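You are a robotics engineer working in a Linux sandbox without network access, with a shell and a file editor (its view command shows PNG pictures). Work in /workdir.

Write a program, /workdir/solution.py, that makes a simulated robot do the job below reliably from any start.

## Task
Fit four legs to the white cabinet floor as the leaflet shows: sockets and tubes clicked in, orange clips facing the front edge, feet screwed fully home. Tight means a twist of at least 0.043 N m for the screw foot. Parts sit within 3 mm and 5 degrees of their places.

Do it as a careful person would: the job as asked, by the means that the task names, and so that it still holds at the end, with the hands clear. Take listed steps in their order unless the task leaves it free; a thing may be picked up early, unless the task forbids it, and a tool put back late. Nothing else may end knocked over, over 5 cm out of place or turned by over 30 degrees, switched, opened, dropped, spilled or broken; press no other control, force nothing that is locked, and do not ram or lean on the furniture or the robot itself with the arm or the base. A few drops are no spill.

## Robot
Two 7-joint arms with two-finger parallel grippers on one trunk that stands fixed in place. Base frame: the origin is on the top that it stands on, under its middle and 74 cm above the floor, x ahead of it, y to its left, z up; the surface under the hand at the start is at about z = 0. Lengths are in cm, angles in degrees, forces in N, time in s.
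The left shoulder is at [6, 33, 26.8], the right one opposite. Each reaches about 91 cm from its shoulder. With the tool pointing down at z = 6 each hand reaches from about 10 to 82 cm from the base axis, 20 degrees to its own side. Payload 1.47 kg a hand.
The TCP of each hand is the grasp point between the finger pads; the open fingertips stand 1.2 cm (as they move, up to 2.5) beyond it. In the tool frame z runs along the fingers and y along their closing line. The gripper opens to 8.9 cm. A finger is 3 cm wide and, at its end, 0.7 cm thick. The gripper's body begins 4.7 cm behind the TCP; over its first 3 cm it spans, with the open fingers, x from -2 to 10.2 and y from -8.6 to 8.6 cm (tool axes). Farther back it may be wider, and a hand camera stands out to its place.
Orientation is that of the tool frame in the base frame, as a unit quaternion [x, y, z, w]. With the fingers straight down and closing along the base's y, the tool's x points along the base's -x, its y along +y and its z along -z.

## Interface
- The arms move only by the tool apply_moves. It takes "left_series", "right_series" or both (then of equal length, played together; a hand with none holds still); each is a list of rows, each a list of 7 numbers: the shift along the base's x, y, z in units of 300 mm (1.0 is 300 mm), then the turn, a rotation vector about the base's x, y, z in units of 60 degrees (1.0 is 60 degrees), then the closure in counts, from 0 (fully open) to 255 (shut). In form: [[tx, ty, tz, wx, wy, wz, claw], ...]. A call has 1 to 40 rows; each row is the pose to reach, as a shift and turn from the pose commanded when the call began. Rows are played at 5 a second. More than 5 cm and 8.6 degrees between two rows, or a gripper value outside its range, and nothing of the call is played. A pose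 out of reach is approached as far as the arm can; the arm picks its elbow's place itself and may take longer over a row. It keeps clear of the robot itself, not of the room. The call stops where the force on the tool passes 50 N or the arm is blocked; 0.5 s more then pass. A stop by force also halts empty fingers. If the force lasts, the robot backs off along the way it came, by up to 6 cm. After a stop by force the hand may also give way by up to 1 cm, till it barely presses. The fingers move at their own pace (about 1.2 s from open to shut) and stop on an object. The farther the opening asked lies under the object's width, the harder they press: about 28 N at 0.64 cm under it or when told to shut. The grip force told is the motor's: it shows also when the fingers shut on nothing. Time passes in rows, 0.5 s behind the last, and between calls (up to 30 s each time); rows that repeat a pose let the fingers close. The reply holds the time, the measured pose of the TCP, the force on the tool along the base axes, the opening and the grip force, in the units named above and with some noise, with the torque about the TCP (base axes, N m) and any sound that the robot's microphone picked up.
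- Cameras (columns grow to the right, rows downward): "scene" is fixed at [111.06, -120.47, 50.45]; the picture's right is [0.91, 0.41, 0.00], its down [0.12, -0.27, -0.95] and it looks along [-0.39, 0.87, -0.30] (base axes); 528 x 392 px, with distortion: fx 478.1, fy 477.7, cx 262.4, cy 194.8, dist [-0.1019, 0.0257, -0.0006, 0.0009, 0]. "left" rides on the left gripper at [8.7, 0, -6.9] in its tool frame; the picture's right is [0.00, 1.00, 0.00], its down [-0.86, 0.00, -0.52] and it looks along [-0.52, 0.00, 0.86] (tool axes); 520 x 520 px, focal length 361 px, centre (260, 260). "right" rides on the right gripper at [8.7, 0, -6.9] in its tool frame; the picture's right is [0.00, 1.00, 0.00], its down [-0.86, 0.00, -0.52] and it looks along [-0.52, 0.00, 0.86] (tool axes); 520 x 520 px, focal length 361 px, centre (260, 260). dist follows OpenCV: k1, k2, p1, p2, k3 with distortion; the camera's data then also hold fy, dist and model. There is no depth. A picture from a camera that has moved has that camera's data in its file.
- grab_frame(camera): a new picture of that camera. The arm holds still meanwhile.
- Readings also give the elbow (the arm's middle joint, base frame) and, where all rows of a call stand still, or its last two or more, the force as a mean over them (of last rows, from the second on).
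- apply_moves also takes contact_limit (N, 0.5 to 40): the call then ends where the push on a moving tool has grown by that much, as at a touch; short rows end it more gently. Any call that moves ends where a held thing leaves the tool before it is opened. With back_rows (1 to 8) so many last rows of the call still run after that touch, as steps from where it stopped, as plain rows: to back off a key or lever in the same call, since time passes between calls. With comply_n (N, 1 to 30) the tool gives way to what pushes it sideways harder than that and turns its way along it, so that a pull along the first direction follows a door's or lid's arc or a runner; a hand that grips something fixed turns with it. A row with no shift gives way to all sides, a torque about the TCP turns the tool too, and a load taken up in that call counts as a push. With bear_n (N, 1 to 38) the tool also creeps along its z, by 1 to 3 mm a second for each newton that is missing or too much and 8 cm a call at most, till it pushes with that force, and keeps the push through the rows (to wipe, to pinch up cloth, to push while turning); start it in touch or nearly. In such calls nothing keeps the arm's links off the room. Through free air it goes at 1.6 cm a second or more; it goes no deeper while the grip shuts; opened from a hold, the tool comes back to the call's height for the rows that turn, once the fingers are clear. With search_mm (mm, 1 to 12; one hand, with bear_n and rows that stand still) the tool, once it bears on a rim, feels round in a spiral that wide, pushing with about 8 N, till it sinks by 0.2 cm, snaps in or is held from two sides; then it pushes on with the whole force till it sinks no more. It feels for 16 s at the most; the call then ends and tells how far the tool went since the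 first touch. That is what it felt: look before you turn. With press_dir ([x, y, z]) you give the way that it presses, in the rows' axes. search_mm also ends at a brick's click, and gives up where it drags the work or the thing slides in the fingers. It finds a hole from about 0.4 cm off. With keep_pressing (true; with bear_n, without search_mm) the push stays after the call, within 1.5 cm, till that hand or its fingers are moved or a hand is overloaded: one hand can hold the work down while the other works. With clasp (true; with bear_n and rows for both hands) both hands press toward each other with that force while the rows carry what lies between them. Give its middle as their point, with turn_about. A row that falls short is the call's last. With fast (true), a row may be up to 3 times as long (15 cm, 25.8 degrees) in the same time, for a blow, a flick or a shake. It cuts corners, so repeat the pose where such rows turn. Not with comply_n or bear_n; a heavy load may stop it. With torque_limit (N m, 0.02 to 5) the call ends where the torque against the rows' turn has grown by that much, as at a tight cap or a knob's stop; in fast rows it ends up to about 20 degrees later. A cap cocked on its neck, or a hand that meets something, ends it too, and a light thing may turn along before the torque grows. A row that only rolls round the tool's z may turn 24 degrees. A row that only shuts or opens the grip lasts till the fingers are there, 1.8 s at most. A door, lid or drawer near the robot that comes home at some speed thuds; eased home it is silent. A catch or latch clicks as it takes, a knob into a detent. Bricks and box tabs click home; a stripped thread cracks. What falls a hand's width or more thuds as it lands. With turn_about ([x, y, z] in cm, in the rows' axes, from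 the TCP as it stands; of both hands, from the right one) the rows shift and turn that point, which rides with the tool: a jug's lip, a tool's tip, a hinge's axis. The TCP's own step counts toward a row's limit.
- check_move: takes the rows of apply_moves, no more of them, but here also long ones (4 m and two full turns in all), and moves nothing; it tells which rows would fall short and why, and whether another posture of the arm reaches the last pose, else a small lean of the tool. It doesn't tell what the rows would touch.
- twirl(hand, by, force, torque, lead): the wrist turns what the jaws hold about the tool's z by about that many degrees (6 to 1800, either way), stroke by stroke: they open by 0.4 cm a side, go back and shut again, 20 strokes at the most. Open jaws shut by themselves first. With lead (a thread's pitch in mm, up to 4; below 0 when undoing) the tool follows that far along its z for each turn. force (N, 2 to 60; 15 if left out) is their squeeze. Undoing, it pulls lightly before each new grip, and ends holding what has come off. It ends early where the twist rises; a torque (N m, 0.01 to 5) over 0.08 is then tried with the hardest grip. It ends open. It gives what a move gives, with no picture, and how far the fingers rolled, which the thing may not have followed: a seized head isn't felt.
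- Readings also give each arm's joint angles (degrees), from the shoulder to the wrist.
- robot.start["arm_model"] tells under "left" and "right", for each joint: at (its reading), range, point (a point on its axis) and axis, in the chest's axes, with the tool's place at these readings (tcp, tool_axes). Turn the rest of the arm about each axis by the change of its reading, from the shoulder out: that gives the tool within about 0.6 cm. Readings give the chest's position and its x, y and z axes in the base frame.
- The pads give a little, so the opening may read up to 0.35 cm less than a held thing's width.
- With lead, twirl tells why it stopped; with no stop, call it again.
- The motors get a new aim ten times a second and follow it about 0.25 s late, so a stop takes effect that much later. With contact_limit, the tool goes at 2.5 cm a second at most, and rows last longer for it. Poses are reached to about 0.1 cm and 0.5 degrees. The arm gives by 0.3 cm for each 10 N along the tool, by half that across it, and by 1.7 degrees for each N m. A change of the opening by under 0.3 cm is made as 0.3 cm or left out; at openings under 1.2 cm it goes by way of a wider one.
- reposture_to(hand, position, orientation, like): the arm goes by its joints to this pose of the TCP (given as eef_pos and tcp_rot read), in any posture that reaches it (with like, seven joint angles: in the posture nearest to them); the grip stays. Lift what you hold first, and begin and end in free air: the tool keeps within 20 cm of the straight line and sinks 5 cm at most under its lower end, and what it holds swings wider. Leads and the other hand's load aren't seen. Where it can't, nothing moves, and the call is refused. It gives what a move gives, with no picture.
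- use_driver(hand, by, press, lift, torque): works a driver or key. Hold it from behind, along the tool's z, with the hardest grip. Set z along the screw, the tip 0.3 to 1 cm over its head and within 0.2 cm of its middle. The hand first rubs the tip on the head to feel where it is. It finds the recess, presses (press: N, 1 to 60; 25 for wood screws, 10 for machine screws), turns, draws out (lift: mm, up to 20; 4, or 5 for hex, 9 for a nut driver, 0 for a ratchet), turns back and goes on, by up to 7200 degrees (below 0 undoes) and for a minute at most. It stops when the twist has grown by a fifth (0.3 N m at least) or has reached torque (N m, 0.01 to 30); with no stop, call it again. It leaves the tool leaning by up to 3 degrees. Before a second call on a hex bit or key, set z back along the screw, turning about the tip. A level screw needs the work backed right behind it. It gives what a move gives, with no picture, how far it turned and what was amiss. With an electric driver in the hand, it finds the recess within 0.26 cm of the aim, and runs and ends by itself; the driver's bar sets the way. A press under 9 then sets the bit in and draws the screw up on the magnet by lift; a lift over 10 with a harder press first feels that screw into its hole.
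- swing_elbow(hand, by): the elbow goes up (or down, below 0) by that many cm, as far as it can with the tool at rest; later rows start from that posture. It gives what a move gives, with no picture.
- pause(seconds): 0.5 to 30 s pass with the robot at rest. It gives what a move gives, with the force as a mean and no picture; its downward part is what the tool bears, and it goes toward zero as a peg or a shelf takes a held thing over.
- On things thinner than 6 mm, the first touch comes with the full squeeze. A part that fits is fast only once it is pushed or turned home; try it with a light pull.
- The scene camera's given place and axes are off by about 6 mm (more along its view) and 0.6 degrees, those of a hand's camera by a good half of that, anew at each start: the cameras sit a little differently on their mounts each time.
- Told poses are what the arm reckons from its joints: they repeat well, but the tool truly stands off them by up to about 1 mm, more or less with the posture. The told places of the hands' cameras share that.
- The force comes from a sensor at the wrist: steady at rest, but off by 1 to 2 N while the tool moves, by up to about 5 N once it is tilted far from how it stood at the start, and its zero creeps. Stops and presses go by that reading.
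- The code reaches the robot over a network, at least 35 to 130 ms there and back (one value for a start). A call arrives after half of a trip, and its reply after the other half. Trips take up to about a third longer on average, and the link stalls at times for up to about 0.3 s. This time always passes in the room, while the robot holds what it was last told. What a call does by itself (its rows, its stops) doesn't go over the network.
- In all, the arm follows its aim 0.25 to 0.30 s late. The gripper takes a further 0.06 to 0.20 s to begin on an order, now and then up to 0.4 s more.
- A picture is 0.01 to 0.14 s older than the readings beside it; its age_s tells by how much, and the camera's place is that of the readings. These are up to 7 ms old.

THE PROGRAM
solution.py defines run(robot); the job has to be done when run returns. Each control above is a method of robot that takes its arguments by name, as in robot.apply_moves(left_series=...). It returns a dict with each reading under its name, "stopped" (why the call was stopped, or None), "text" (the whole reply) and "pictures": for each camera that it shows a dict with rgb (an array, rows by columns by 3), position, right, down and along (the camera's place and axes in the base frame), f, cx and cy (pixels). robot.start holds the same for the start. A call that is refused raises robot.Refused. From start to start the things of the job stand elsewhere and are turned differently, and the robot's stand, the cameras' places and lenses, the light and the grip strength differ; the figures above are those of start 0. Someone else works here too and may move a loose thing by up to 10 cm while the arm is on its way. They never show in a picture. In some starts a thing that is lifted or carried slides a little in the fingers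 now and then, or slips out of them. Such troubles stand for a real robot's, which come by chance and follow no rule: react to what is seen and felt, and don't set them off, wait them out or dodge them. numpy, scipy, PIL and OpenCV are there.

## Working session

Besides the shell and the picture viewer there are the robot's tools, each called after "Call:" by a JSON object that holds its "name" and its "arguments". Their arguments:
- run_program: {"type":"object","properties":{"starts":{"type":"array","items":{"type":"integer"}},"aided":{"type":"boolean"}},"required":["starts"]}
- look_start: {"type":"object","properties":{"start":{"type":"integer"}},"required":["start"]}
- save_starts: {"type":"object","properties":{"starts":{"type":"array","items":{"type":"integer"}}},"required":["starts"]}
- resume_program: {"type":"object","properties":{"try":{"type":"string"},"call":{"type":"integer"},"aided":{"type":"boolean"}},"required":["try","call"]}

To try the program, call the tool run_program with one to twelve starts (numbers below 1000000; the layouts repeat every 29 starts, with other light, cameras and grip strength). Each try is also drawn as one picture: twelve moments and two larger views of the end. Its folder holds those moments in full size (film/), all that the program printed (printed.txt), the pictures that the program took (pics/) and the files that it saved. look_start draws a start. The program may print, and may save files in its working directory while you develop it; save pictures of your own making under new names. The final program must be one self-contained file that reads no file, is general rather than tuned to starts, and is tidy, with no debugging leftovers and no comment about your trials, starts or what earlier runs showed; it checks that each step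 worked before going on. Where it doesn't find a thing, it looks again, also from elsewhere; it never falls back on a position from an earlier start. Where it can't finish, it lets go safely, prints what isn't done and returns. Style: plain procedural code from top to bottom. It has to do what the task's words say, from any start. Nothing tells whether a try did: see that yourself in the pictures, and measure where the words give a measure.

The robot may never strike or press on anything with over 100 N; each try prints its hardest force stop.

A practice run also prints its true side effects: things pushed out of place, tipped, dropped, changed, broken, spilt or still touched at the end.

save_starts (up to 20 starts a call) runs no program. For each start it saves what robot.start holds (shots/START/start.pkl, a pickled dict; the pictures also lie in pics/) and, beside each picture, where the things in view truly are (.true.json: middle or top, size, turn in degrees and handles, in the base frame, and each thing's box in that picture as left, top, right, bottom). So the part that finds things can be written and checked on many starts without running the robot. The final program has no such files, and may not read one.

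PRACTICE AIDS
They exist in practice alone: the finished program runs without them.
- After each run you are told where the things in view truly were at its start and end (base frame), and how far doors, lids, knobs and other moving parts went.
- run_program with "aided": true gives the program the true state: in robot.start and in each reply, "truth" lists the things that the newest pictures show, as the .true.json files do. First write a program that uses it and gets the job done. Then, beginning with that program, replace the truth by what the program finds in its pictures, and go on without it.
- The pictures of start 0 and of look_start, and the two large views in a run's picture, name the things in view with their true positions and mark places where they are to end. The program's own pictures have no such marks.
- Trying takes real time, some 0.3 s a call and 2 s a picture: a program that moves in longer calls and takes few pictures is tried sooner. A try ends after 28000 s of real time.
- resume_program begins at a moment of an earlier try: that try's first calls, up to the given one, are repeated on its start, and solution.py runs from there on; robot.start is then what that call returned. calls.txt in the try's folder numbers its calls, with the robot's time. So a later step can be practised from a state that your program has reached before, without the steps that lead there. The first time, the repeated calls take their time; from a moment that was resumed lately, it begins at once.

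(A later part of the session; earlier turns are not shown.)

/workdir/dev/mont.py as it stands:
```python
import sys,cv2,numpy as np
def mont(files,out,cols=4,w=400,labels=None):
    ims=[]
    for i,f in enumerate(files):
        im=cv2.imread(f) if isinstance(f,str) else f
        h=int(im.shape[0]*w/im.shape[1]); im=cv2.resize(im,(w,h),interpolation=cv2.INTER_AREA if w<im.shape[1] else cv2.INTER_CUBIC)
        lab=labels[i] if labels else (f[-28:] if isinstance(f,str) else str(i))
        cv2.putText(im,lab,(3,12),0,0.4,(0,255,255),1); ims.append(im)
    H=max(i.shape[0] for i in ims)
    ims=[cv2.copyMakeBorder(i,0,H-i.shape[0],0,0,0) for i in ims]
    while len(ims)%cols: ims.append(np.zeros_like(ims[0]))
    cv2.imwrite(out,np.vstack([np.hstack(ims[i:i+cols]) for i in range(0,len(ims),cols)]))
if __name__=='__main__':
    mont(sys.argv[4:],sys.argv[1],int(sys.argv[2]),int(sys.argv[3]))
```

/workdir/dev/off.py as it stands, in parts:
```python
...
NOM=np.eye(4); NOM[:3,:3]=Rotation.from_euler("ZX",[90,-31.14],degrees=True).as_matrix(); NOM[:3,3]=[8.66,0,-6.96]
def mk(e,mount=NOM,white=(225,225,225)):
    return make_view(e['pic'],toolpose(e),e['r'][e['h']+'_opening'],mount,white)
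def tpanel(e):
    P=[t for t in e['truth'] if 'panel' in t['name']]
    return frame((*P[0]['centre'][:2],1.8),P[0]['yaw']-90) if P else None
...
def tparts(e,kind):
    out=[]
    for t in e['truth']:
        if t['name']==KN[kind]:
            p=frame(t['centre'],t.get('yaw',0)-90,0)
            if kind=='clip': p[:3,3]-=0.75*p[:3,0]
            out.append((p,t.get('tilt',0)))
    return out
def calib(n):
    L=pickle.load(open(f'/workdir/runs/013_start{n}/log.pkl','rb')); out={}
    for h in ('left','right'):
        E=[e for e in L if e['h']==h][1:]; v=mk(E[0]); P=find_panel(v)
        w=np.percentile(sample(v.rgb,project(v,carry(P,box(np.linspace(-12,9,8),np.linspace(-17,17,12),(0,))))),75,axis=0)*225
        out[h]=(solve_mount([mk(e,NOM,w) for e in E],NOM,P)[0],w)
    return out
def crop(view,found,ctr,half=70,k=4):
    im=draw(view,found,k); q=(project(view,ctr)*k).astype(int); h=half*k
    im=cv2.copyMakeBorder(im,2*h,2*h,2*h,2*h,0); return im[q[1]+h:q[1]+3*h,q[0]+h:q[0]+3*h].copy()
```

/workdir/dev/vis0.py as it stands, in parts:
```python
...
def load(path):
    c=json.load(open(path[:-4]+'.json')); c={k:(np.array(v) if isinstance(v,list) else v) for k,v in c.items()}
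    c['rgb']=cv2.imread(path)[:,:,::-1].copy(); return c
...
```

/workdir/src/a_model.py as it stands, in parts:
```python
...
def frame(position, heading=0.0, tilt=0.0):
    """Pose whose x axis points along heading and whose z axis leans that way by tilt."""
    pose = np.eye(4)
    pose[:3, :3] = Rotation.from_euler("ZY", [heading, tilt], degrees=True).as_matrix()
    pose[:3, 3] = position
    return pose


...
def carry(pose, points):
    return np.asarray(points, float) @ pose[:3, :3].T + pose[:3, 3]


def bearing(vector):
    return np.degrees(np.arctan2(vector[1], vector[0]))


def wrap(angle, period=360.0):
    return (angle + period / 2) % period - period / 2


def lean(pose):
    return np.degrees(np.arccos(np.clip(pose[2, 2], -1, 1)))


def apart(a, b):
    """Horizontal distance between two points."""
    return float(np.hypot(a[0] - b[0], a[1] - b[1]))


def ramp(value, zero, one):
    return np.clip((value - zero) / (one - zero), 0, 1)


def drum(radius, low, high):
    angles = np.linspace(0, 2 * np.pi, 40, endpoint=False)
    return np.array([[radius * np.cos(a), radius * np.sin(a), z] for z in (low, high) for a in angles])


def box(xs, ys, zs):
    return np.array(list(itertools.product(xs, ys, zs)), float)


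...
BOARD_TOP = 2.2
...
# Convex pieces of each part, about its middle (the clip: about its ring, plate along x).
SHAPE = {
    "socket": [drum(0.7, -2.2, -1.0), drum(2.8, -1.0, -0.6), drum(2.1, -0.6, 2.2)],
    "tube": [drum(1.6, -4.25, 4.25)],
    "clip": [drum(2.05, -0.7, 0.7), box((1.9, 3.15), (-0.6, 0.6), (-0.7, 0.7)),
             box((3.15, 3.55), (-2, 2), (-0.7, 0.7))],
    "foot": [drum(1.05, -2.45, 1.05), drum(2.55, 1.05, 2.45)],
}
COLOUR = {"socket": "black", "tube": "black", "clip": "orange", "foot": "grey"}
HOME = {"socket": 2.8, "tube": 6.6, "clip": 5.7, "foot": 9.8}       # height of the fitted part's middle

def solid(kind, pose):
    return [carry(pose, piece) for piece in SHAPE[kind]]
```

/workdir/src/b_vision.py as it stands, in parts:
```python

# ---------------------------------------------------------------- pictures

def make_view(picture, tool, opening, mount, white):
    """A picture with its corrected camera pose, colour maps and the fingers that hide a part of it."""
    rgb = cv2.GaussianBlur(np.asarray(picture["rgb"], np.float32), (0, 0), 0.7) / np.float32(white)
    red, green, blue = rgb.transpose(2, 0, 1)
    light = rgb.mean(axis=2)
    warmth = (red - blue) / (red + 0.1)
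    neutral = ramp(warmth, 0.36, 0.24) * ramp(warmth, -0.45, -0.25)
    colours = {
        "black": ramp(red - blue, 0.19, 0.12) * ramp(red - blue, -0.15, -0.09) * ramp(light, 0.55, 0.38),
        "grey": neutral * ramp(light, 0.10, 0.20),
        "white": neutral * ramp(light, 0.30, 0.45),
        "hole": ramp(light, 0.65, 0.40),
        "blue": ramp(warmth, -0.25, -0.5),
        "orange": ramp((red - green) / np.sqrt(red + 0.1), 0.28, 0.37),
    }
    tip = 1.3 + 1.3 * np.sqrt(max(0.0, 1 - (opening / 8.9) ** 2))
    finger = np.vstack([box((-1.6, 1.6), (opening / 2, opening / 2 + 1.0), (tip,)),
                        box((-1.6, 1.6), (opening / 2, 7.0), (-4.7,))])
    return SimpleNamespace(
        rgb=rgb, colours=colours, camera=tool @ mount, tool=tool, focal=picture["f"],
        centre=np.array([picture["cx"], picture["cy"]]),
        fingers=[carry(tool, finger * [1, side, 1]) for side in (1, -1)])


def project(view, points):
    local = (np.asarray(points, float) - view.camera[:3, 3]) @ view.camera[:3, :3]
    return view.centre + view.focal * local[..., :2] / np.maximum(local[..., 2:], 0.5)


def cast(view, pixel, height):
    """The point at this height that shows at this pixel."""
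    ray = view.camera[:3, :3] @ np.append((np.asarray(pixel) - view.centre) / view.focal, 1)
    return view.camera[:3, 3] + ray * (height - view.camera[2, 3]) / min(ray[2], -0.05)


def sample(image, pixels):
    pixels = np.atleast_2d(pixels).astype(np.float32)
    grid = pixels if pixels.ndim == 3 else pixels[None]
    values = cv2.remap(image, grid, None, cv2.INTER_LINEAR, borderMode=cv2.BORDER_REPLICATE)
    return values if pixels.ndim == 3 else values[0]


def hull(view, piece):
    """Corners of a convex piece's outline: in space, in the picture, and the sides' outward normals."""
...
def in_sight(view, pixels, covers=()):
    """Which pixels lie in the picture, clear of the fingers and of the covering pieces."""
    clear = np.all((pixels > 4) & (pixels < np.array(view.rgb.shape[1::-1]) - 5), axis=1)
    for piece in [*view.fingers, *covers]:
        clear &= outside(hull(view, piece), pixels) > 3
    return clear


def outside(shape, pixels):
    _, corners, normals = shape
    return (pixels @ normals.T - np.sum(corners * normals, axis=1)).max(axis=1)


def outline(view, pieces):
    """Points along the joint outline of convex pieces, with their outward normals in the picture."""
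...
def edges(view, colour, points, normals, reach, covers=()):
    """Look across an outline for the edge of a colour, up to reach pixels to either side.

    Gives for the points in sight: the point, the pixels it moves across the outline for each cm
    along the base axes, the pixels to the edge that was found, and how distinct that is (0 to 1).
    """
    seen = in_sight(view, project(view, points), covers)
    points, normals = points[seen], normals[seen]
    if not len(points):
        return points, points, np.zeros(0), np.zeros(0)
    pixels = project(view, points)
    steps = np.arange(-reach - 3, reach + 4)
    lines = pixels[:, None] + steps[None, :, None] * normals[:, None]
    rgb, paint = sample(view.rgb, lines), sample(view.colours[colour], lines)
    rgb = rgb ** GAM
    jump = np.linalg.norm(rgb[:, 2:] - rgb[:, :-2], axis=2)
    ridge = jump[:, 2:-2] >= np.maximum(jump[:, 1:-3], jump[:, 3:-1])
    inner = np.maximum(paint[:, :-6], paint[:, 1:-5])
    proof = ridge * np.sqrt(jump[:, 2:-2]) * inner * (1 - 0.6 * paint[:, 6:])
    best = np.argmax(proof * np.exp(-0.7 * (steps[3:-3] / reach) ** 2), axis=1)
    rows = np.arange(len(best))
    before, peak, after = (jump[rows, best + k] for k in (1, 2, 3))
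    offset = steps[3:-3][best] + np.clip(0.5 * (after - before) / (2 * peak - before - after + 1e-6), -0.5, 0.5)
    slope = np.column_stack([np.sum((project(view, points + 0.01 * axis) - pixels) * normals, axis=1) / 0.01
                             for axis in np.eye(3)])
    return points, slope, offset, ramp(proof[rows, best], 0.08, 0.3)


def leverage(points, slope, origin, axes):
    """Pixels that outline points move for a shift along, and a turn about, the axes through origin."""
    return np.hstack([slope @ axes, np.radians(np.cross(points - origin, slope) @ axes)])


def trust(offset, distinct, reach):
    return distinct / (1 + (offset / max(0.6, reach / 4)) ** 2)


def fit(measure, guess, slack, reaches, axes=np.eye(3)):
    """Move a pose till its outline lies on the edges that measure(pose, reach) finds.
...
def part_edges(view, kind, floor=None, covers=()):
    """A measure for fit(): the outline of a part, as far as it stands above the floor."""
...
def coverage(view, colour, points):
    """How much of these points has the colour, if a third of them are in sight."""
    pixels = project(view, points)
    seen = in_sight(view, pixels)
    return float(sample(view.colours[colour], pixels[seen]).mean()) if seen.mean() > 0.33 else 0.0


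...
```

```bash
cd /workdir; python3 - <<'E'
s=open('src/b_vision.py').read()
s=s.replace('''    rgb = cv2.GaussianBlur(np.asarray(picture["rgb"], np.float32), (0, 0), 0.7) / np.float32(white)
''','''    linear = cv2.GaussianBlur((np.asarray(picture["rgb"], np.float32) / np.float32(white)) ** GAMMA, (0, 0), 0.7)
    rgb = linear ** (1 / GAMMA)
''')
s=s.replace('rgb=rgb, colours','rgb=rgb, linear=linear, colours')
old=s[s.index('    rgb, paint = sample(view.rgb, lines)'):s.index('    best = np.argmax(proof')]
new='''    rgb, linear, paint = (sample(image, lines) for image in (view.rgb, view.linear, view.colours[colour]))
    jump = np.linalg.norm(linear[:, 2:] - linear[:, :-2], axis=2)
    ridge = jump[:, 2:-2] >= np.maximum(jump[:, 1:-3], jump[:, 3:-1])
    contrast = np.linalg.norm(rgb[:, 4:-2] - rgb[:, 2:-4], axis=2)
    proof = ridge * np.sqrt(contrast) * np.maximum(paint[:, :-6], paint[:, 1:-5]) * (1 - 0.6 * paint[:, 6:])
'''
s=s.replace(old,new)
s=s.replace('# ---------------------------------------------------------------- pictures\n','# ---------------------------------------------------------------- pictures\n\nGAMMA = 2.2\n\n')
open('src/b_vision.py','w').write(s)
E
cat > dev/t5.py <<'E'
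exec(open('/workdir/dev/off.py').read())
from scipy.optimize import least_squares
LL={n:pickle.load(open(f'runs/012_start{n}/log.pkl','rb')) for n in (8,11,13,15)}
CC={n:calib(n) for n in LL}
MK={'socket':(lambda p:[drum(0.7,-2.2,-1.0),drum(p[0],-1.0,p[1]),drum(p[2],p[1],p[3])],[2.8,-.6,2.1,2.2]),
    'tube':(lambda p:[drum(p[0],p[1],p[2])],[1.6,-4.25,4.25]),
    'foot':(lambda p:[drum(p[0],p[1],p[3]),drum(p[2],p[3],p[4])],[1.05,-2.45,2.5,1.05,2.45]),
    'clip':(lambda p:[drum(p[0],-p[1],p[1]),box((1.9,p[2]),(-p[3],p[3]),(-p[6],p[6])),box((p[2],p[4]),(-p[5],p[5]),(-p[7],p[7]))],[2.05,.7,3.15,.6,3.55,2,.7,.7])}
for kind,(mkshape,p0) in MK.items():
    D=[]
    for n,L in LL.items():
        for e in L:
            if e['tag'] in ('pick '+kind,'place '+kind) or (kind in('socket','foot') and e['tag']=='done '+kind):
                v=mk(e,*CC[n][e['h']]); T,t=min(tparts(e,kind),key=lambda p:apart(p[0][:,3],v.tool[:,3]))
                if t<2: D.append([v,T,e['tag']])
    p=np.array(p0)
    for it in range(4):
        SHAPE[kind]=mkshape(p); A=[];b=[];sc=[];dx=[]
        for v,T,tag in D:
            fl=2.2 if tag.startswith('pick') else None
            m=part_edges(v,kind,fl); held=tag.startswith('place')
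            P,s=fit(m,T,[1,1,0.03 if held else 0,0,0,10*(kind=='clip')],(6,4,3,3)); sc.append(s)
            dx.append(v.tool[:3,:3].T@(P[:3,3]-T[:3,3]))
            X,g,o,d=m(P,3); w=np.sqrt(trust(o,d,3)); q=project(v,X)
            def sd(pp):
                pcs=[carry(P,c) for c in mkshape(pp)]
                if fl: pcs=[np.maximum(c,[-np.inf,-np.inf,fl]) for c in pcs]
                return np.min([outside(hull(v,c),q) for c in pcs],axis=0)
            s0=sd(p); J=np.column_stack([-(sd(p+0.01*u)-s0)/0.01 for u in np.eye(len(p))])*w[:,None]
            G=leverage(X,g,P[:3,3],np.eye(3))[:,[0,1]+[5]*(kind=='clip')]*w[:,None]
            Pr=np.eye(len(X))-G@np.linalg.pinv(G)
            A.append(Pr@J); b.append(Pr@(o*w))
        A=np.vstack(A);b=np.concatenate(b)
        p=p+np.linalg.solve(A.T@A+np.eye(len(p))*2000,A.T@b-2000*(p-p0))
    dx=np.array(dx); tg=np.array([d[2] for d in D])
    print(kind,np.round(p,3).tolist(),'score %.2f'%np.mean(sc),'rms %.2f'%b.std())
    for t in sorted(set(tg)): print('   ',t,dx[tg==t].mean(0),dx[tg==t].std(0),np.round(np.min(np.array(sc)[tg==t]),2))
E
python3 dev/t5.py
```

```text
socket [2.794, -0.587, 2.036, 2.234] score 0.95 rms 0.15
    done socket [-0.01  0.    0.  ] [0.04 0.04 0.  ] 0.87
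    pick socket [ 0.02 -0.    0.  ] [0.05 0.06 0.  ] 0.74
    place socket [-0.    0.01  0.02] [0.06 0.05 0.04] 0.78
tube [1.591, -4.174, 4.253] score 0.84 rms 0.32
    pick tube [ 0.15 -0.01 -0.  ] [0.04 0.05 0.  ] 0.7
    place tube [0.01 0.01 0.04] [0.04 0.06 0.04] 0.67
foot [1.076, -2.345, 2.516, 1.063, 2.416] score 0.86 rms 0.39
    done foot [0.04 0.02 0.  ] [0.05 0.05 0.  ] 0.78
    pick foot [ 0.07  0.02 -0.  ] [0.05 0.05 0.  ] 0.8
    place foot [0.01 0.01 0.  ] [0.05 0.05 0.03] 0.58
clip [2.044, 0.724, 3.145, 0.592, 3.487, 1.983, 0.703, 0.678] score 0.85 rms 0.25
    pick clip [ 0.   -0.01 -0.  ] [0.06 0.03 0.  ] 0.84
    place clip [-0.01  0.02  0.01] [0.04 0.08 0.04] 0.66
```

```bash
cd /workdir; python3 - <<'E'
s=open('src/a_model.py').read()
old=s[s.index('SHAPE = {'):s.index('COLOUR = ')]
s=s.replace(old,'''SHAPE = {
    "socket": [drum(0.7, -2.2, -1.0), drum(2.8, -1.0, -0.6), drum(2.04, -0.6, 2.23)],
    "tube": [drum(1.6, -4.2, 4.25)],
    "clip": [drum(2.05, -0.7, 0.7), box((1.9, 3.15), (-0.6, 0.6), (-0.7, 0.7)),
             box((3.15, 3.5), (-2, 2), (-0.7, 0.7))],
    "foot": [drum(1.07, -2.35, 1.06), drum(2.52, 1.06, 2.42)],
}
''')
s=s.replace('''

def solid(''','''STORED = {"socket": 3.2, "tube": 4.7, "clip": 2.9, "foot": 2.9}     # the same on a board
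FALLEN = {"socket": (30, 105, 180), "tube": (90,), "clip": (), "foot": (67, 180)}   # tilts it can rest at


def solid(''')
s+='''

def underside(kind, pose):
    return min(piece[:, 2].min() for piece in solid(kind, pose))
'''
open('src/a_model.py','w').write(s)
E
cat > src/c_parts.py <<'E'


# ---------------------------------------------------------------- finding parts

def pixels_per_cm(view, point):
    return view.focal / max((point[:3] - view.camera[:3, 3]) @ view.camera[:3, 2], 5.0)


def narrowing(reach):
    """Search widths in pixels for the rounds of a fit."""
    return [max(3, int(reach * share)) for share in (1, 1, 0.7, 0.45, 0.3, 0.15, 0, 0)]


def blobs(view, colour):
    """Pixels at which a patch of the colour, about as large as a part, has its middle."""
    scale = pixels_per_cm(view, cast(view, view.centre * [1, 0.7], BOARD_TOP))
    paint = view.colours[colour].copy()
    if colour == "grey":
        paint *= ramp(view.rgb.mean(axis=2), 0.98, 0.85)
    for finger in view.fingers:
        cv2.fillConvexPoly(paint, hull(view, finger)[1].astype(np.int32), 0.0)
    paint = cv2.resize(paint, None, fx=0.25, fy=0.25, interpolation=cv2.INTER_AREA)
    peak = cv2.GaussianBlur(paint, (0, 0), 0.35 * scale) - cv2.GaussianBlur(paint, (0, 0), 0.8 * scale)
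    rows, columns = np.nonzero((peak == cv2.dilate(peak, np.ones((5, 5)))) & (peak > 0.09))
    return [np.array([4 * columns[i] + 1.5, 4 * rows[i] + 1.5]) for i in np.argsort(-peak[rows, columns])]


def filled(view, kind, pose, floor):
    """How much of the part's body shows its colour."""
    points = np.vstack([0.85 * piece + 0.15 * piece.mean(axis=0) for piece in solid(kind, pose)])
    if kind == "clip":
        points = carry(pose, np.vstack([drum(1.85, 0.5, 0.5), box((2.4, 3.3), (-0.3, 0.3), (0.4,))]))
    return coverage(view, COLOUR[kind], points[points[:, 2] > (floor or 0) - 0.3])


def fit_loose(view, kind, guess, covers=()):
    """Fit a loose part that rests at the guess's tilt.  Gives its pose and a score from 0 to 1."""
    upright = lean(guess) < 1
    floor = BOARD_TOP if upright and kind != "clip" else None
    spin = 40 if kind == "clip" or 1 < lean(guess) < 179 else 0
    reaches = narrowing(1.4 * pixels_per_cm(view, guess[:, 3]))
    pose, score = fit(part_edges(view, kind, floor, covers), guess, [3, 3, 0.5, 0, 0, spin], reaches)
    base = pose[2, 3] - STORED[kind] + BOARD_TOP if floor else underside(kind, pose)
    return pose, score * filled(view, kind, pose, floor) * (-0.8 < base < BOARD_TOP + 0.8)


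def find_parts(view, kind, tilts=(0,), covers=()):
    """The loose parts of a kind that the view shows at these tilts, as (pose, score), best first."""
    found = []
    for pixel in blobs(view, COLOUR[kind])[:14]:
        spot = cast(view, pixel, BOARD_TOP)
        if not 25 < spot[0] < 85 or not in_sight(view, pixel[None], covers)[0]:
            continue
        for tilt in tilts:
            turns = range(0, 360, 45) if kind == "clip" or 0 < tilt < 180 else (0,)
            for heading in turns:
                guess = frame((0, 0, 0), heading, tilt)
                guess[2, 3] = STORED[kind] if tilt == 0 and kind != "clip" else 1.4 - underside(kind, guess)
                body = np.vstack(solid(kind, guess)[-2 if kind == "socket" else -1:] if kind != "clip"
                                 else solid(kind, guess)[:1]).mean(axis=0)
                guess[:2, 3] = (cast(view, pixel, body[2]) - body)[:2]
                found.append(fit_loose(view, kind, guess, covers))
    distinct = []
    for pose, score in sorted(found, key=lambda entry: -entry[1]):
        if score > THR and all(apart(pose[:, 3], other[:, 3]) > 3 for other, _ in distinct):
            distinct.append((pose, score))
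    return distinct
THR=0.3
E
cat > dev/t6.py <<'E'
exec(open('/workdir/dev/off.py').read())
import collections
res=collections.defaultdict(list); bad=[]
def white(L,h):
    W=[]
    for e in L:
        if e['h']==h and tpanel(e) is not None and len(W)<3:
            v=mk(e); q=project(v,carry(tpanel(e),box(np.linspace(-12,9,8),np.linspace(-17,17,12),(0,)))); q=q[in_sight(v,q)]
            if len(q)>40: W.append(np.percentile(sample(v.rgb,q),75,axis=0)*225)
    return np.median(W,axis=0)
t0=time.time();n=0
for f in sorted(glob.glob(sys.argv[1])):
    L=pickle.load(open(f,'rb')); W={h:white(L,h) for h in ('left','right')}
    for i,e in enumerate(L):
        if e['tag']=='survey' and '013' in f: kinds=SHAPE
        elif e['tag'].startswith('pick'): kinds=[e['tag'][5:]]
        else: continue
        v=mk(e,NOM,W[e['h']])
        for kind in kinds:
            F=find_parts(v,kind); n+=1; T=[p for p,t in tparts(e,kind)]
            for p in T:
                q=project(v,np.vstack(solid(kind,p)))
                if in_sight(v,q).mean()<0.9 or p[2,3]>5: continue
                s=[s for P,s in F if apart(P[:,3],p[:,3])<1.5 and (kind!='clip' or abs(wrap(bearing(P[:,0])-bearing(p[:,0])))<10)]
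                res[kind,'true'].append(s[0] if s else 0)
                if not s or s[0]<.55: bad.append((f,i,kind,'miss',s,v,p))
            for P,s in F:
                if not any(apart(P[:,3],p[:,3])<1.5 for p in T):
                    res[kind,'false'].append(s)
                    if s>.4: bad.append((f,i,kind,'false',s,v,P))
print('sec per call',(time.time()-t0)/n)
for k in sorted(res): print(k,len(res[k]),np.sort(res[k])[:8] if k[1]=='true' else np.sort(res[k])[::-1][:8],'med %.2f'%np.median(res[k]))
ims=[];lab=[]
for f,i,kind,w,s,v,p in bad[::max(1,len(bad)//12)][:12]:
    m=part_edges(v,kind,None if kind=='clip' else 2.2)
    if w=='miss': p,s=fit_loose(v,kind,p)
    ims.append(crop(v,[m(p,3)],p[:3,3],60,3)); lab.append(f'{f[9:16]} {i} {kind} {w} {s:.2f} z{p[2,3]:.1f}')
if ims: mont(ims,'pics/m1.png',6,260,lab)
print(len(bad))
E
python3 dev/t6.py 'runs/013*/log.pkl'
```

```text
sec per call 0.07095896204312642
('clip', 'true') 14 [0 0 0 0 0 0 0 0] med 0.00
('foot', 'false') 37 [0.96 0.9  0.74 0.72 0.67 0.63 0.47 0.45] med 0.35
('foot', 'true') 34 [0.31 0.34 0.37 0.38 0.59 0.61 0.62 0.62] med 0.74
('socket', 'false') 1 [0.39] med 0.39
('socket', 'true') 30 [0.71 0.78 0.85 0.86 0.92 0.93 0.94 0.95] med 0.99
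('tube', 'false') 31 [0.76 0.73 0.66 0.66 0.65 0.61 0.59 0.58] med 0.47
('tube', 'true') 29 [0.67 0.7  0.76 0.77 0.8  0.83 0.86 0.88] med 0.96
52
```

```bash
cd /workdir; sed -i 's/    paint = view.colours\[colour\].copy()/    paint = view.colours[colour].copy()\n    if colour == "orange":\n        paint = cv2.dilate(paint, np.ones((int(0.6 * scale),) * 2))/' src/c_parts.py; sed -i 's/bad\[::max(1,len(bad)\/\/12)\]\[:12\]/bad[::max(1,len(bad)\/\/24)][:24]/' dev/t6.py; python3 dev/t6.py 'runs/013*/log.pkl'
```

```text
sec per call 0.06808779140313466
('clip', 'true') 14 [0. 0. 0. 0. 0. 0. 0. 0.] med 0.00
('foot', 'false') 37 [0.96 0.9  0.74 0.72 0.67 0.63 0.47 0.45] med 0.35
('foot', 'true') 34 [0.31 0.34 0.37 0.38 0.59 0.61 0.62 0.62] med 0.74
('socket', 'false') 1 [0.39] med 0.39
('socket', 'true') 30 [0.71 0.78 0.85 0.86 0.92 0.93 0.94 0.95] med 0.99
('tube', 'false') 31 [0.76 0.73 0.66 0.66 0.65 0.61 0.59 0.58] med 0.47
('tube', 'true') 29 [0.67 0.7  0.76 0.77 0.8  0.83 0.86 0.88] med 0.96
51
```

View /workdir/pics/m1.png

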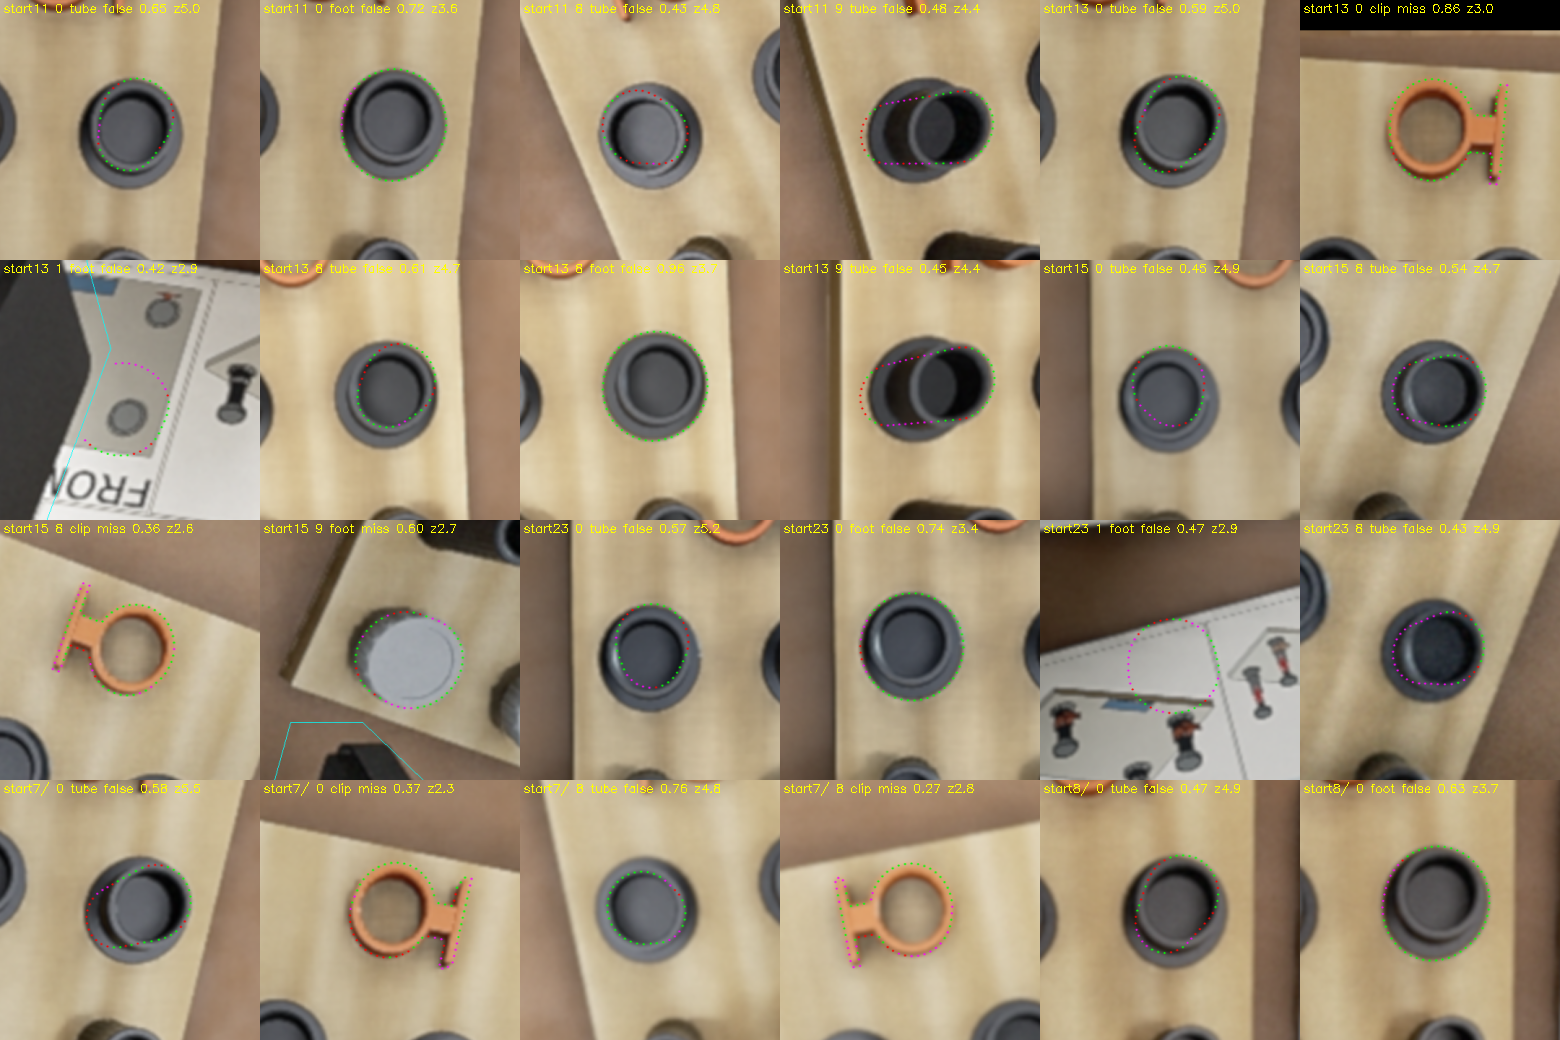

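```bash
cd /workdir; cat > dev/t7.py <<'E'
exec(open('/workdir/dev/off.py').read())
import collections
D=collections.defaultdict(list)
for n in (7,8,11,13,15,23):
    C=calib(n)
    for f in glob.glob(f'runs/01[23]_start{n}/log.pkl'):
        for e in pickle.load(open(f,'rb')):
            if e['tag'].startswith(('done','calib')): continue
            v=mk(e,*C[e['h']])
            for kind in SHAPE:
                for p,t in tparts(e,kind):
                    held=apart(p[:,3],v.tool[:,3])<1 and abs(v.tool[2,3]-p[2,3])<5
                    if t>2 or (p[2,3]>5 and not held) or (abs(p[2,3]-2.8)<.05 and kind=='socket'): continue
                    pcs=solid(kind,p)
                    if not held and kind!='clip': pcs=[np.maximum(c,[-np.inf,-np.inf,2.2]) for c in pcs]
                    X,N=outline(v,pcs); q=project(v,X); ok=in_sight(v,q)
                    if ok.sum()<20: continue
                    k=COLOUR[kind]+(' held' if held else ' far' if v.camera[2,3]>30 else ' near')
                    D[k].append(sample(v.rgb,(q-2.2*N)[ok]))
                    if not held: D['outside'].append(sample(v.rgb,(q+4*N)[ok]))
            G=box(np.arange(36,73,1.),np.arange(-55,45,1.),(0,)); q=project(v,G); c=sample(v.rgb,q[in_sight(v,q)]) if in_sight(v,q).any() else np.zeros((0,3))
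            far=np.ones(len(G),bool)
            for p,t in tparts(e,'clip'): far&=np.linalg.norm(q-project(v,p[:3,3]),axis=1)>(200 if p[2,3]>8 else 110)
            ok=in_sight(v,q)&far
            if ok.any():
                c=sample(v.rgb,q[ok]); D['table'].append(c[(c[:,0]-c[:,1])>(c[:,1]-c[:,2])*1.0+0.03])
for k in sorted(D):
    c=np.vstack(D[k]); r,g,b=c.T; pc=[1,5,25,50,75,95,99]
    print('%-12s'%k,'L',np.percentile(c.mean(1),pc),'W',np.percentile((r-b)/np.sqrt(r+.1),pc),'O',np.percentile((r-g)/np.sqrt(r+.1),pc))
E
python3 dev/t7.py
```

```text
black far    L [0.03 0.05 0.13 0.21 0.31 0.44 0.51] W [-0.07 -0.04  0.02  0.08  0.15  0.23  0.28] O [-0.03 -0.01  0.01  0.04  0.07  0.1   0.13]
black held   L [0.02 0.04 0.14 0.21 0.31 0.59 0.93] W [-0.06 -0.04  0.01  0.04  0.1   0.25  0.33] O [-0.04 -0.03  0.    0.02  0.05  0.14  0.19]
black near   L [0.01 0.03 0.09 0.17 0.27 0.49 0.67] W [-0.07 -0.04  0.03  0.1   0.17  0.24  0.29] O [-0.04 -0.02  0.02  0.05  0.08  0.11  0.15]
grey far     L [0.18 0.23 0.38 0.65 0.75 0.87 0.93] W [-0.09 -0.07 -0.03  0.01  0.07  0.16  0.19] O [-0.06 -0.04 -0.02  0.    0.03  0.07  0.09]
grey held    L [0.13 0.16 0.25 0.33 0.43 0.65 0.74] W [-0.1  -0.08 -0.    0.04  0.1   0.19  0.25] O [-0.07 -0.06 -0.01  0.02  0.05  0.11  0.13]
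grey near    L [0.01 0.14 0.29 0.45 0.65 0.8  0.89] W [-0.08 -0.06 -0.02  0.03  0.11  0.18  0.22] O [-0.06 -0.04 -0.01  0.02  0.05  0.09  0.1 ]
orange far   L [0.14 0.21 0.45 0.56 0.64 0.69 0.77] W [0.32 0.4  0.47 0.52 0.6  0.67 0.7 ] O [0.18 0.26 0.31 0.34 0.39 0.45 0.47]
orange held  L [0.06 0.11 0.21 0.26 0.37 0.76 0.89] W [0.   0.05 0.23 0.4  0.51 0.62 0.77] O [0.   0.04 0.18 0.31 0.38 0.45 0.54]
orange near  L [0.07 0.14 0.34 0.46 0.59 0.69 0.73] W [0.24 0.29 0.47 0.55 0.61 0.66 0.69] O [0.11 0.18 0.31 0.36 0.4  0.45 0.47]
outside      L [0.07 0.14 0.34 0.48 0.63 0.75 0.82] W [-0.02  0.17  0.26  0.29  0.33  0.38  0.42] O [-0.01  0.07  0.1   0.12  0.15  0.19  0.22]
table        L [0.17 0.23 0.35 0.41 0.47 0.55 0.59] W [0.2  0.25 0.29 0.31 0.34 0.39 0.41] O [0.13 0.15 0.17 0.18 0.2  0.23 0.24]
```

```bash
cd /workdir; python3 - <<'E'
s=open('src/b_vision.py').read()
old=s[s.index('    warmth = '):s.index('    tip = 1.3')]
s=s.replace(old,'''    warmth, redness = (red - blue) / np.sqrt(red + 0.1), (red - green) / np.sqrt(red + 0.1)
    neutral = ramp(warmth, 0.28, 0.19) * ramp(warmth, -0.22, -0.12)
    colours = {
        "black": neutral * ramp(light, 0.6, 0.42),
        "grey": neutral * ramp(light, 0.08, 0.17),
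        "white": neutral * ramp(light, 0.3, 0.45),
        "hole": ramp(light, 0.65, 0.4),
        "blue": ramp(warmth, -0.2, -0.4),
        "orange": ramp(redness, 0.22, 0.3),
    }
''')
open('src/b_vision.py','w').write(s)
E
python3 dev/t6.py 'runs/013*/log.pkl'; python3 dev/t6.py 'runs/012*/log.pkl'
```

```text
sec per call 0.07282377034425735
('clip', 'true') 14 [0. 0. 0. 0. 0. 0. 0. 0.] med 0.00
('foot', 'false') 42 [0.98 0.97 0.94 0.88 0.86 0.83 0.82 0.79] med 0.40
('foot', 'true') 34 [0.   0.57 0.63 0.63 0.65 0.65 0.69 0.69] med 0.81
('socket', 'false') 3 [0.59 0.36 0.35] med 0.36
('socket', 'true') 30 [0.86 0.89 0.93 0.94 0.95 0.98 0.98 0.98] med 1.00
('tube', 'false') 31 [0.65 0.64 0.63 0.6  0.59 0.58 0.58 0.56] med 0.45
('tube', 'true') 29 [0.68 0.81 0.83 0.86 0.87 0.87 0.88 0.91] med 0.99
59
sec per call 0.096273558480399
('clip', 'true') 24 [0 0 0 0 0 0 0 0] med 0.00
('foot', 'false') 3 [0.58 0.42 0.37] med 0.42
('foot', 'true') 59 [0.71 0.73 0.76 0.78 0.78 0.8  0.8  0.8 ] med 0.89
('socket', 'false') 47 [0.42 0.4  0.39 0.39 0.39 0.39 0.38 0.38] med 0.36
('socket', 'true') 72 [0.81 0.85 0.86 0.87 0.88 0.91 0.92 0.93] med 1.00
('tube', 'false') 1 [0.79] med 0.79
('tube', 'true') 72 [0. 0. 0. 0. 0. 0. 0. 0.] med 0.87
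46
```

```bash
cd /workdir; cat > dev/t8.py <<'E'
exec(open('/workdir/dev/off.py').read())
L=pickle.load(open('runs/013_start13/log.pkl','rb')); e=L[0]; v=mk(e)
print(blobs(v,'orange'),[project(v,p[:3,3]) for p,t in tparts(e,'clip')],[(p[:3,3],bearing(p[:,0])) for p,t in tparts(e,'clip')])
print([(p[:3,3],bearing(p[:,0]),s) for p,s in find_parts(v,'clip')])
E
python3 dev/t8.py
```

```text
[array([293.5,  45.5]), array([357.5, 497.5])] [array([873.63,  72.72]), array([268.59,  49.58])] [(array([ 67.97, -40.45,   2.9 ]), np.float64(95.0)), (array([70.44, 25.15,  2.9 ]), np.float64(-92.99999999999999))]
[]
```

View /workdir/pics/m1.png

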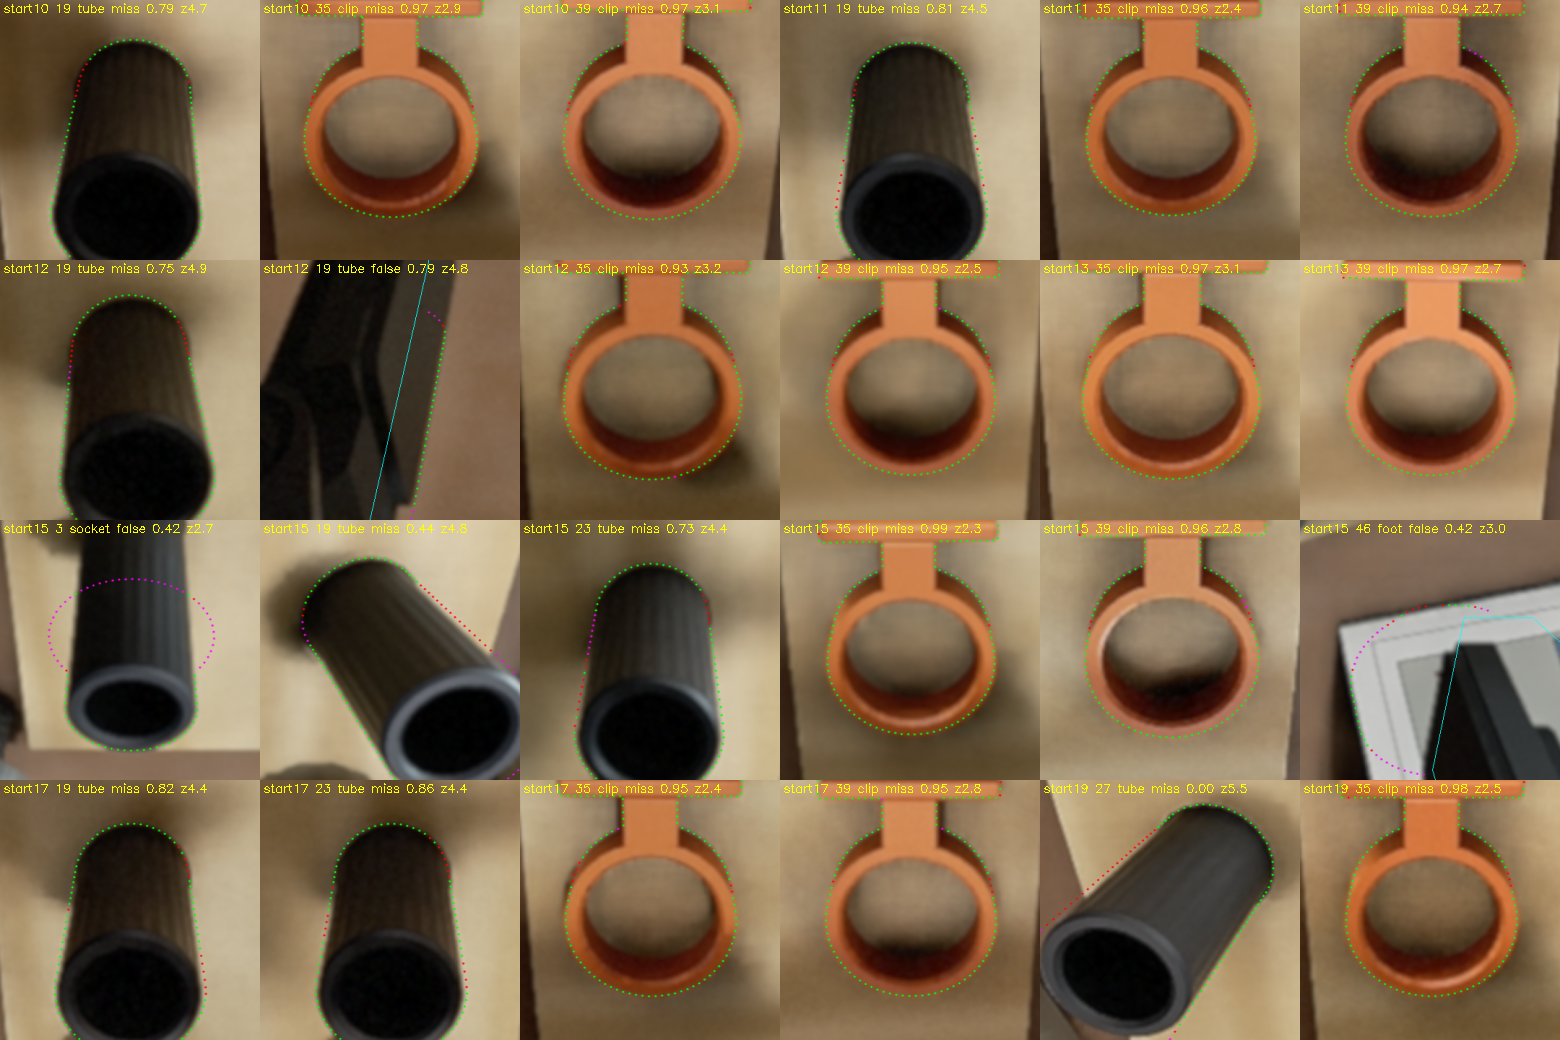

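```bash
cd /workdir; python3 - <<'E'
s=open('src/c_parts.py').read()
old=s[s.index('            for heading in turns:'):s.index('    distinct = []')]
s=s.replace(old,'''            for heading, anchor in itertools.product(turns, ANCHORS[kind]):
                guess = frame((0, 0, 0), heading, tilt)
                guess[2, 3] = STORED[kind] if tilt == 0 and kind != "clip" else 1.4 - underside(kind, guess)
                anchor = carry(guess, anchor)
                guess[:2, 3] = (cast(view, pixel, anchor[2]) - anchor)[:2]
                found.append(fit_loose(view, kind, guess, covers))
''')
s=s.replace('''finding parts

''','''finding parts

# Points of each part on which the middle of its patch in a picture may fall.
ANCHORS = {"socket": [(0, 0, -0.6), (0, 0, 1.2)], "tube": [(0, 0, -1.2), (0, 0, 1.2), (0, 0, 3.4)],
           "clip": [(0, 0, 0), (2.4, 0, 0)], "foot": [(0, 0, 2.0)]}


''')
s=s.replace('''    pose, score = fit(part_edges(view, kind, floor, covers), guess, [3, 3, 0.5, 0, 0, spin], reaches)''','''    pose, score = fit(part_edges(view, kind, floor, covers), guess, [3, 3, 0.5, 0.3, 0.3, spin], reaches)''')
s=s.replace('upright = lean(guess) < 1\n','upright = lean(guess) < 10\n').replace('1 < lean(guess) < 179','10 < lean(guess) < 170')
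open('src/c_parts.py','w').write(s)
s=open('src/b_vision.py').read()
s=s.replace('if a third of them are in sight','if half of them are in sight').replace('seen.mean() > 0.33','seen.mean() > 0.5')
open('src/b_vision.py','w').write(s)
E
python3 dev/t6.py 'runs/013*/log.pkl'; python3 dev/t6.py 'runs/012*/log.pkl'
```

```text
sec per call 0.11901516715685527
('clip', 'true') 14 [0.63 0.72 0.76 0.79 0.89 0.9  0.9  0.91] med 0.90
('foot', 'false') 37 [0.98 0.97 0.94 0.88 0.86 0.83 0.82 0.79] med 0.43
('foot', 'true') 34 [0.   0.55 0.61 0.62 0.65 0.66 0.69 0.69] med 0.82
('socket', 'false') 2 [0.59 0.38] med 0.48
('socket', 'true') 30 [0.86 0.89 0.93 0.94 0.95 0.98 0.98 0.98] med 1.00
('tube', 'false') 32 [0.76 0.72 0.64 0.62 0.62 0.6  0.6  0.59] med 0.48
('tube', 'true') 29 [0.68 0.81 0.82 0.86 0.87 0.87 0.89 0.91] med 0.98
51
sec per call 0.1295873991080693
('clip', 'true') 24 [0.93 0.94 0.94 0.95 0.95 0.95 0.95 0.95] med 0.96
('foot', 'false') 2 [0.41 0.37] med 0.39
('foot', 'true') 59 [0.71 0.74 0.76 0.78 0.78 0.79 0.8  0.8 ] med 0.90
('socket', 'false') 49 [0.42 0.4  0.39 0.39 0.39 0.39 0.38 0.38] med 0.36
('socket', 'true') 72 [0.81 0.85 0.86 0.87 0.87 0.91 0.93 0.93] med 1.00
('tube', 'false') 8 [0.43 0.43 0.41 0.4  0.39 0.35 0.35 0.32] med 0.40
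('tube', 'true') 72 [0.71 0.72 0.73 0.73 0.74 0.75 0.75 0.75] med 0.89
7
```

```bash
cd /workdir; python3 - <<'E'
import glob,re,collections
for f in sorted(glob.glob('runs/012*/printed.txt'))+sorted(glob.glob('runs/009*/printed.txt')):
    kind=None; out=[]; last=None;g=set()
    for l in open(f):
        m=re.match(r'(socket|tube|clip|foot) \d (\w+) grip \(([\d.]+), ([\d.]+)',l)
        if m: kind=m[1]; g.add(round(float(m[4])))
        m=re.match(r'\s+(\d+)N left (\S+)',l)
        if m: last=(m[1],m[2],'snap' in l); 
        if 'search' in l: out.append('S')
        if l.startswith('   ->') and kind in('socket','tube'): out.append(kind[0]+last[0]+('' if last[2] else '!'))
    print(f[5:16],min(g),max(g),' '.join(out))
E
grep -h "heard" runs/012*/printed.txt | sed 's/.*\[\(.heard.*\)/\1/' | sort | uniq -c | sort -rn | head -5; grep -h "left 0\|left -0" runs/012_start5/printed.txt | head -12 | cut -c1-260; cat runs/011_start1/printed.txt | cut -c1-200 | grep -v truth | head -60 | tail -42
```

```text
012_start10 27 28 s21 S s21 s21 s21 t18 t18 t18 t18
012_start11 27 28 s21 s21 s21 s21 t18 t18 t18 t18
012_start12 27 28 s21 s21 S s21 s21 t18 t18 t18 t18
012_start13 27 28 S s21 s21 s21 S s21 t18 t18 t18 t18
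012_start15 27 28 s21 s21 s21 s21 t18 t18 t18 t18
012_start17 27 28 s21 s21 s21 s21 t18 t18 t18 t18
012_start19 27 28 s21 s21 s21 s21 t18 t18 t18 t18
012_start25 24 25 s21 s21 s21 s21 t18 t18 t18 t18
012_start32 27 28 s21 s21 s21 S s21 t18 t18 t18 t18
012_start5/ 26 28 s21 s21 s21 s21 t18 t18 t18 t18
012_start6/ 27 28 s21 s21 s21 s21 t18 t18 t18 t18
012_start8/ 27 29 s21 S s21 s21 s21 t18 t18 t18 t18
009_start1/ 26 28 s21 s21 s18 s21 t18 t15 t18 t18
009_start2/ 27 28 s21 s21 s21 s21 t18 t18 t18 t15
009_start3/ 23 28 s21 s21 s21 s21 t15 t18 t18 t15
009_start4/ 26 28 s21 s21 s21 s21 t18 t18 t18 t18
     96 'heard: snap']
   5N left 0.88 [-1.1, 0.2, 5.3] []
   18N left 0.45 [-1.6, 0.3, 16.6] []
   21N left 0.01 [-0.7, -0.4, 20.2] ['heard: snap']
   5N left 0.80 [-0.2, -0.1, 3.7] []
   18N left 0.35 [-1.0, 0.7, 17.4] []
   21N left -0.10 [-0.8, -0.5, 18.8] ['heard: snap']
   5N left 0.77 [-0.6, -1.0, 4.6] []
   18N left 0.30 [-1.9, -0.7, 17.4] []
   21N left -0.14 [-0.8, -0.4, 19.6] ['heard: snap']
   5N left 0.89 [-0.3, -1.2, 4.6] []
   18N left 0.38 [-2.3, -0.1, 18.1] []
   21N left -0.16 [-0.7, 0.2, 20.0] ['heard: snap']
[-2.3, 32.3, 36.0, 96.7, -22.1, 58.3, -106.2] 32.409636333509354
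 t 405.2 [57.72, 6.32, 12.65] F [0.3, -0.2, -0.1] M [0.01, 0.04, -0.02] o 6.34 0.0 None []
wind t 408.1 [57.68, 6.25, 12.61] F [0.1, 0.1, 0.3] M [-0.03, 0.01, -0.03] o 6.34 0.1 None []
[33.0, 27.2, -6.7, 97.9, 3.6, 54.9, 122.6]
 t 410.1 [57.71, 6.29, 12.65] F [-0.1, 0.2, 0.4] M [-0.06, 0.01, -0.01] o 5.09 27.5 None []
turn t 413.4 [57.71, 6.28, 12.4] F [0.9, 0.1, 0.8] M [-0.08, 0.01, -0.01] o 5.09 27.5 None []
[-0.9, 32.1, 34.4, 96.7, -21.1, 58.0, -106.8] 32.409879124854314
 t 414.6 [57.7, 6.28, 12.39] F [0.2, 0.4, 0.1] M [-0.07, 0.03, -0.02] o 6.34 0.0 None []
wind t 417.6 [57.74, 6.36, 12.32] F [0.4, 0.1, 0.5] M [-0.04, 0.06, -0.02] o 6.34 0.1 None []
[34.1, 27.2, -8.1, 98.5, 4.7, 54.1, 121.6]
 t 419.6 [57.72, 6.35, 12.33] F [0.1, 0.1, 0.6] M [-0.04, 0.05, -0.02] o 5.06 27.2 None []
274.6 [-0.03, 0.04, -0.03] [0.3, 0.1, 0.3]
271.3 [-0.05, 0.06, -0.02] [0.4, 0.3, 0.3]
268.5 [-0.03, 0.04, -0.03] [0.3, 0.0, 0.4]
265.5 [-0.04, 0.02, -0.02] [0.2, 0.1, 0.0]
262.5 [0.0, 0.03, -0.02] [0.3, -0.1, 0.1]
259.6 [0.0, 0.04, -0.03] [0.4, -0.1, 0.3]
256.4 [-0.04, 0.07, -0.02] [0.6, 0.1, 0.5]
253.5 [-0.02, -0.01, -0.03] [0.1, 0.0, 0.4]
250.5 [0.0, 0.0, -0.01] [0.0, -0.2, 0.5]
247.2 [-0.07, 0.05, -0.03] [0.4, 0.2, 0.2]
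244.4 [-0.02, 0.01, -0.02] [0.3, -0.2, 0.3]
241.3 [-0.04, 0.01, -0.03] [0.2, 0.2, 0.3]
238.3 [-0.05, 0.03, -0.01] [0.1, 0.2, 0.2]
235.3 [-0.01, 0.03, -0.02] [0.3, -0.1, 0.5]
232.6 [-0.03, 0.04, -0.01] [0.6, 0.0, 0.3]
229.5 [-0.03, -0.01, -0.02] [0.5, 0.1, 0.0]
226.4 [-0.1, 0.03, -0.01] [0.5, 0.3, 0.0]
223.6 [-0.03, 0.02, -0.01] [0.5, -0.1, 0.2]
220.4 [-0.02, 0.05, -0.02] [0.8, 0.1, 0.2]
217.7 [-0.03, 0.07, -0.01] [0.9, 0.0, 0.1]
214.7 [-0.02, 0.03, 0.0] [0.5, -0.2, 0.2]
211.6 [-0.05, -0.01, -0.02] [0.5, 0.0, -0.1]
208.2 [0.0, 0.04, -0.02] [0.1, 0.7, -3.1]
205.5 [0.01, -0.01, 0.0] [0.2, -0.1, -3.1]
202.3 [-0.06, 0.03, 0.0] [0.3, 0.2, -3.3]
199.6 [0.0, 0.02, 0.02] [0.3, -0.2, -0.6]
196.4 [-0.03, 0.0, 0.02] [-0.1, 0.2, -3.1]
193.6 [-0.06, -0.01, 0.03] [0.2, 0.1, -3.5]
190.6 [0.0, 0.0, 0.02] [0.3, -0.3, -3.2]
187.5 [-0.04, 0.02, 0.02] [0.5, -0.1, -3.2]
184.4 [-0.02, 0.0, 0.05] [0.3, -0.4, -3.2]
```

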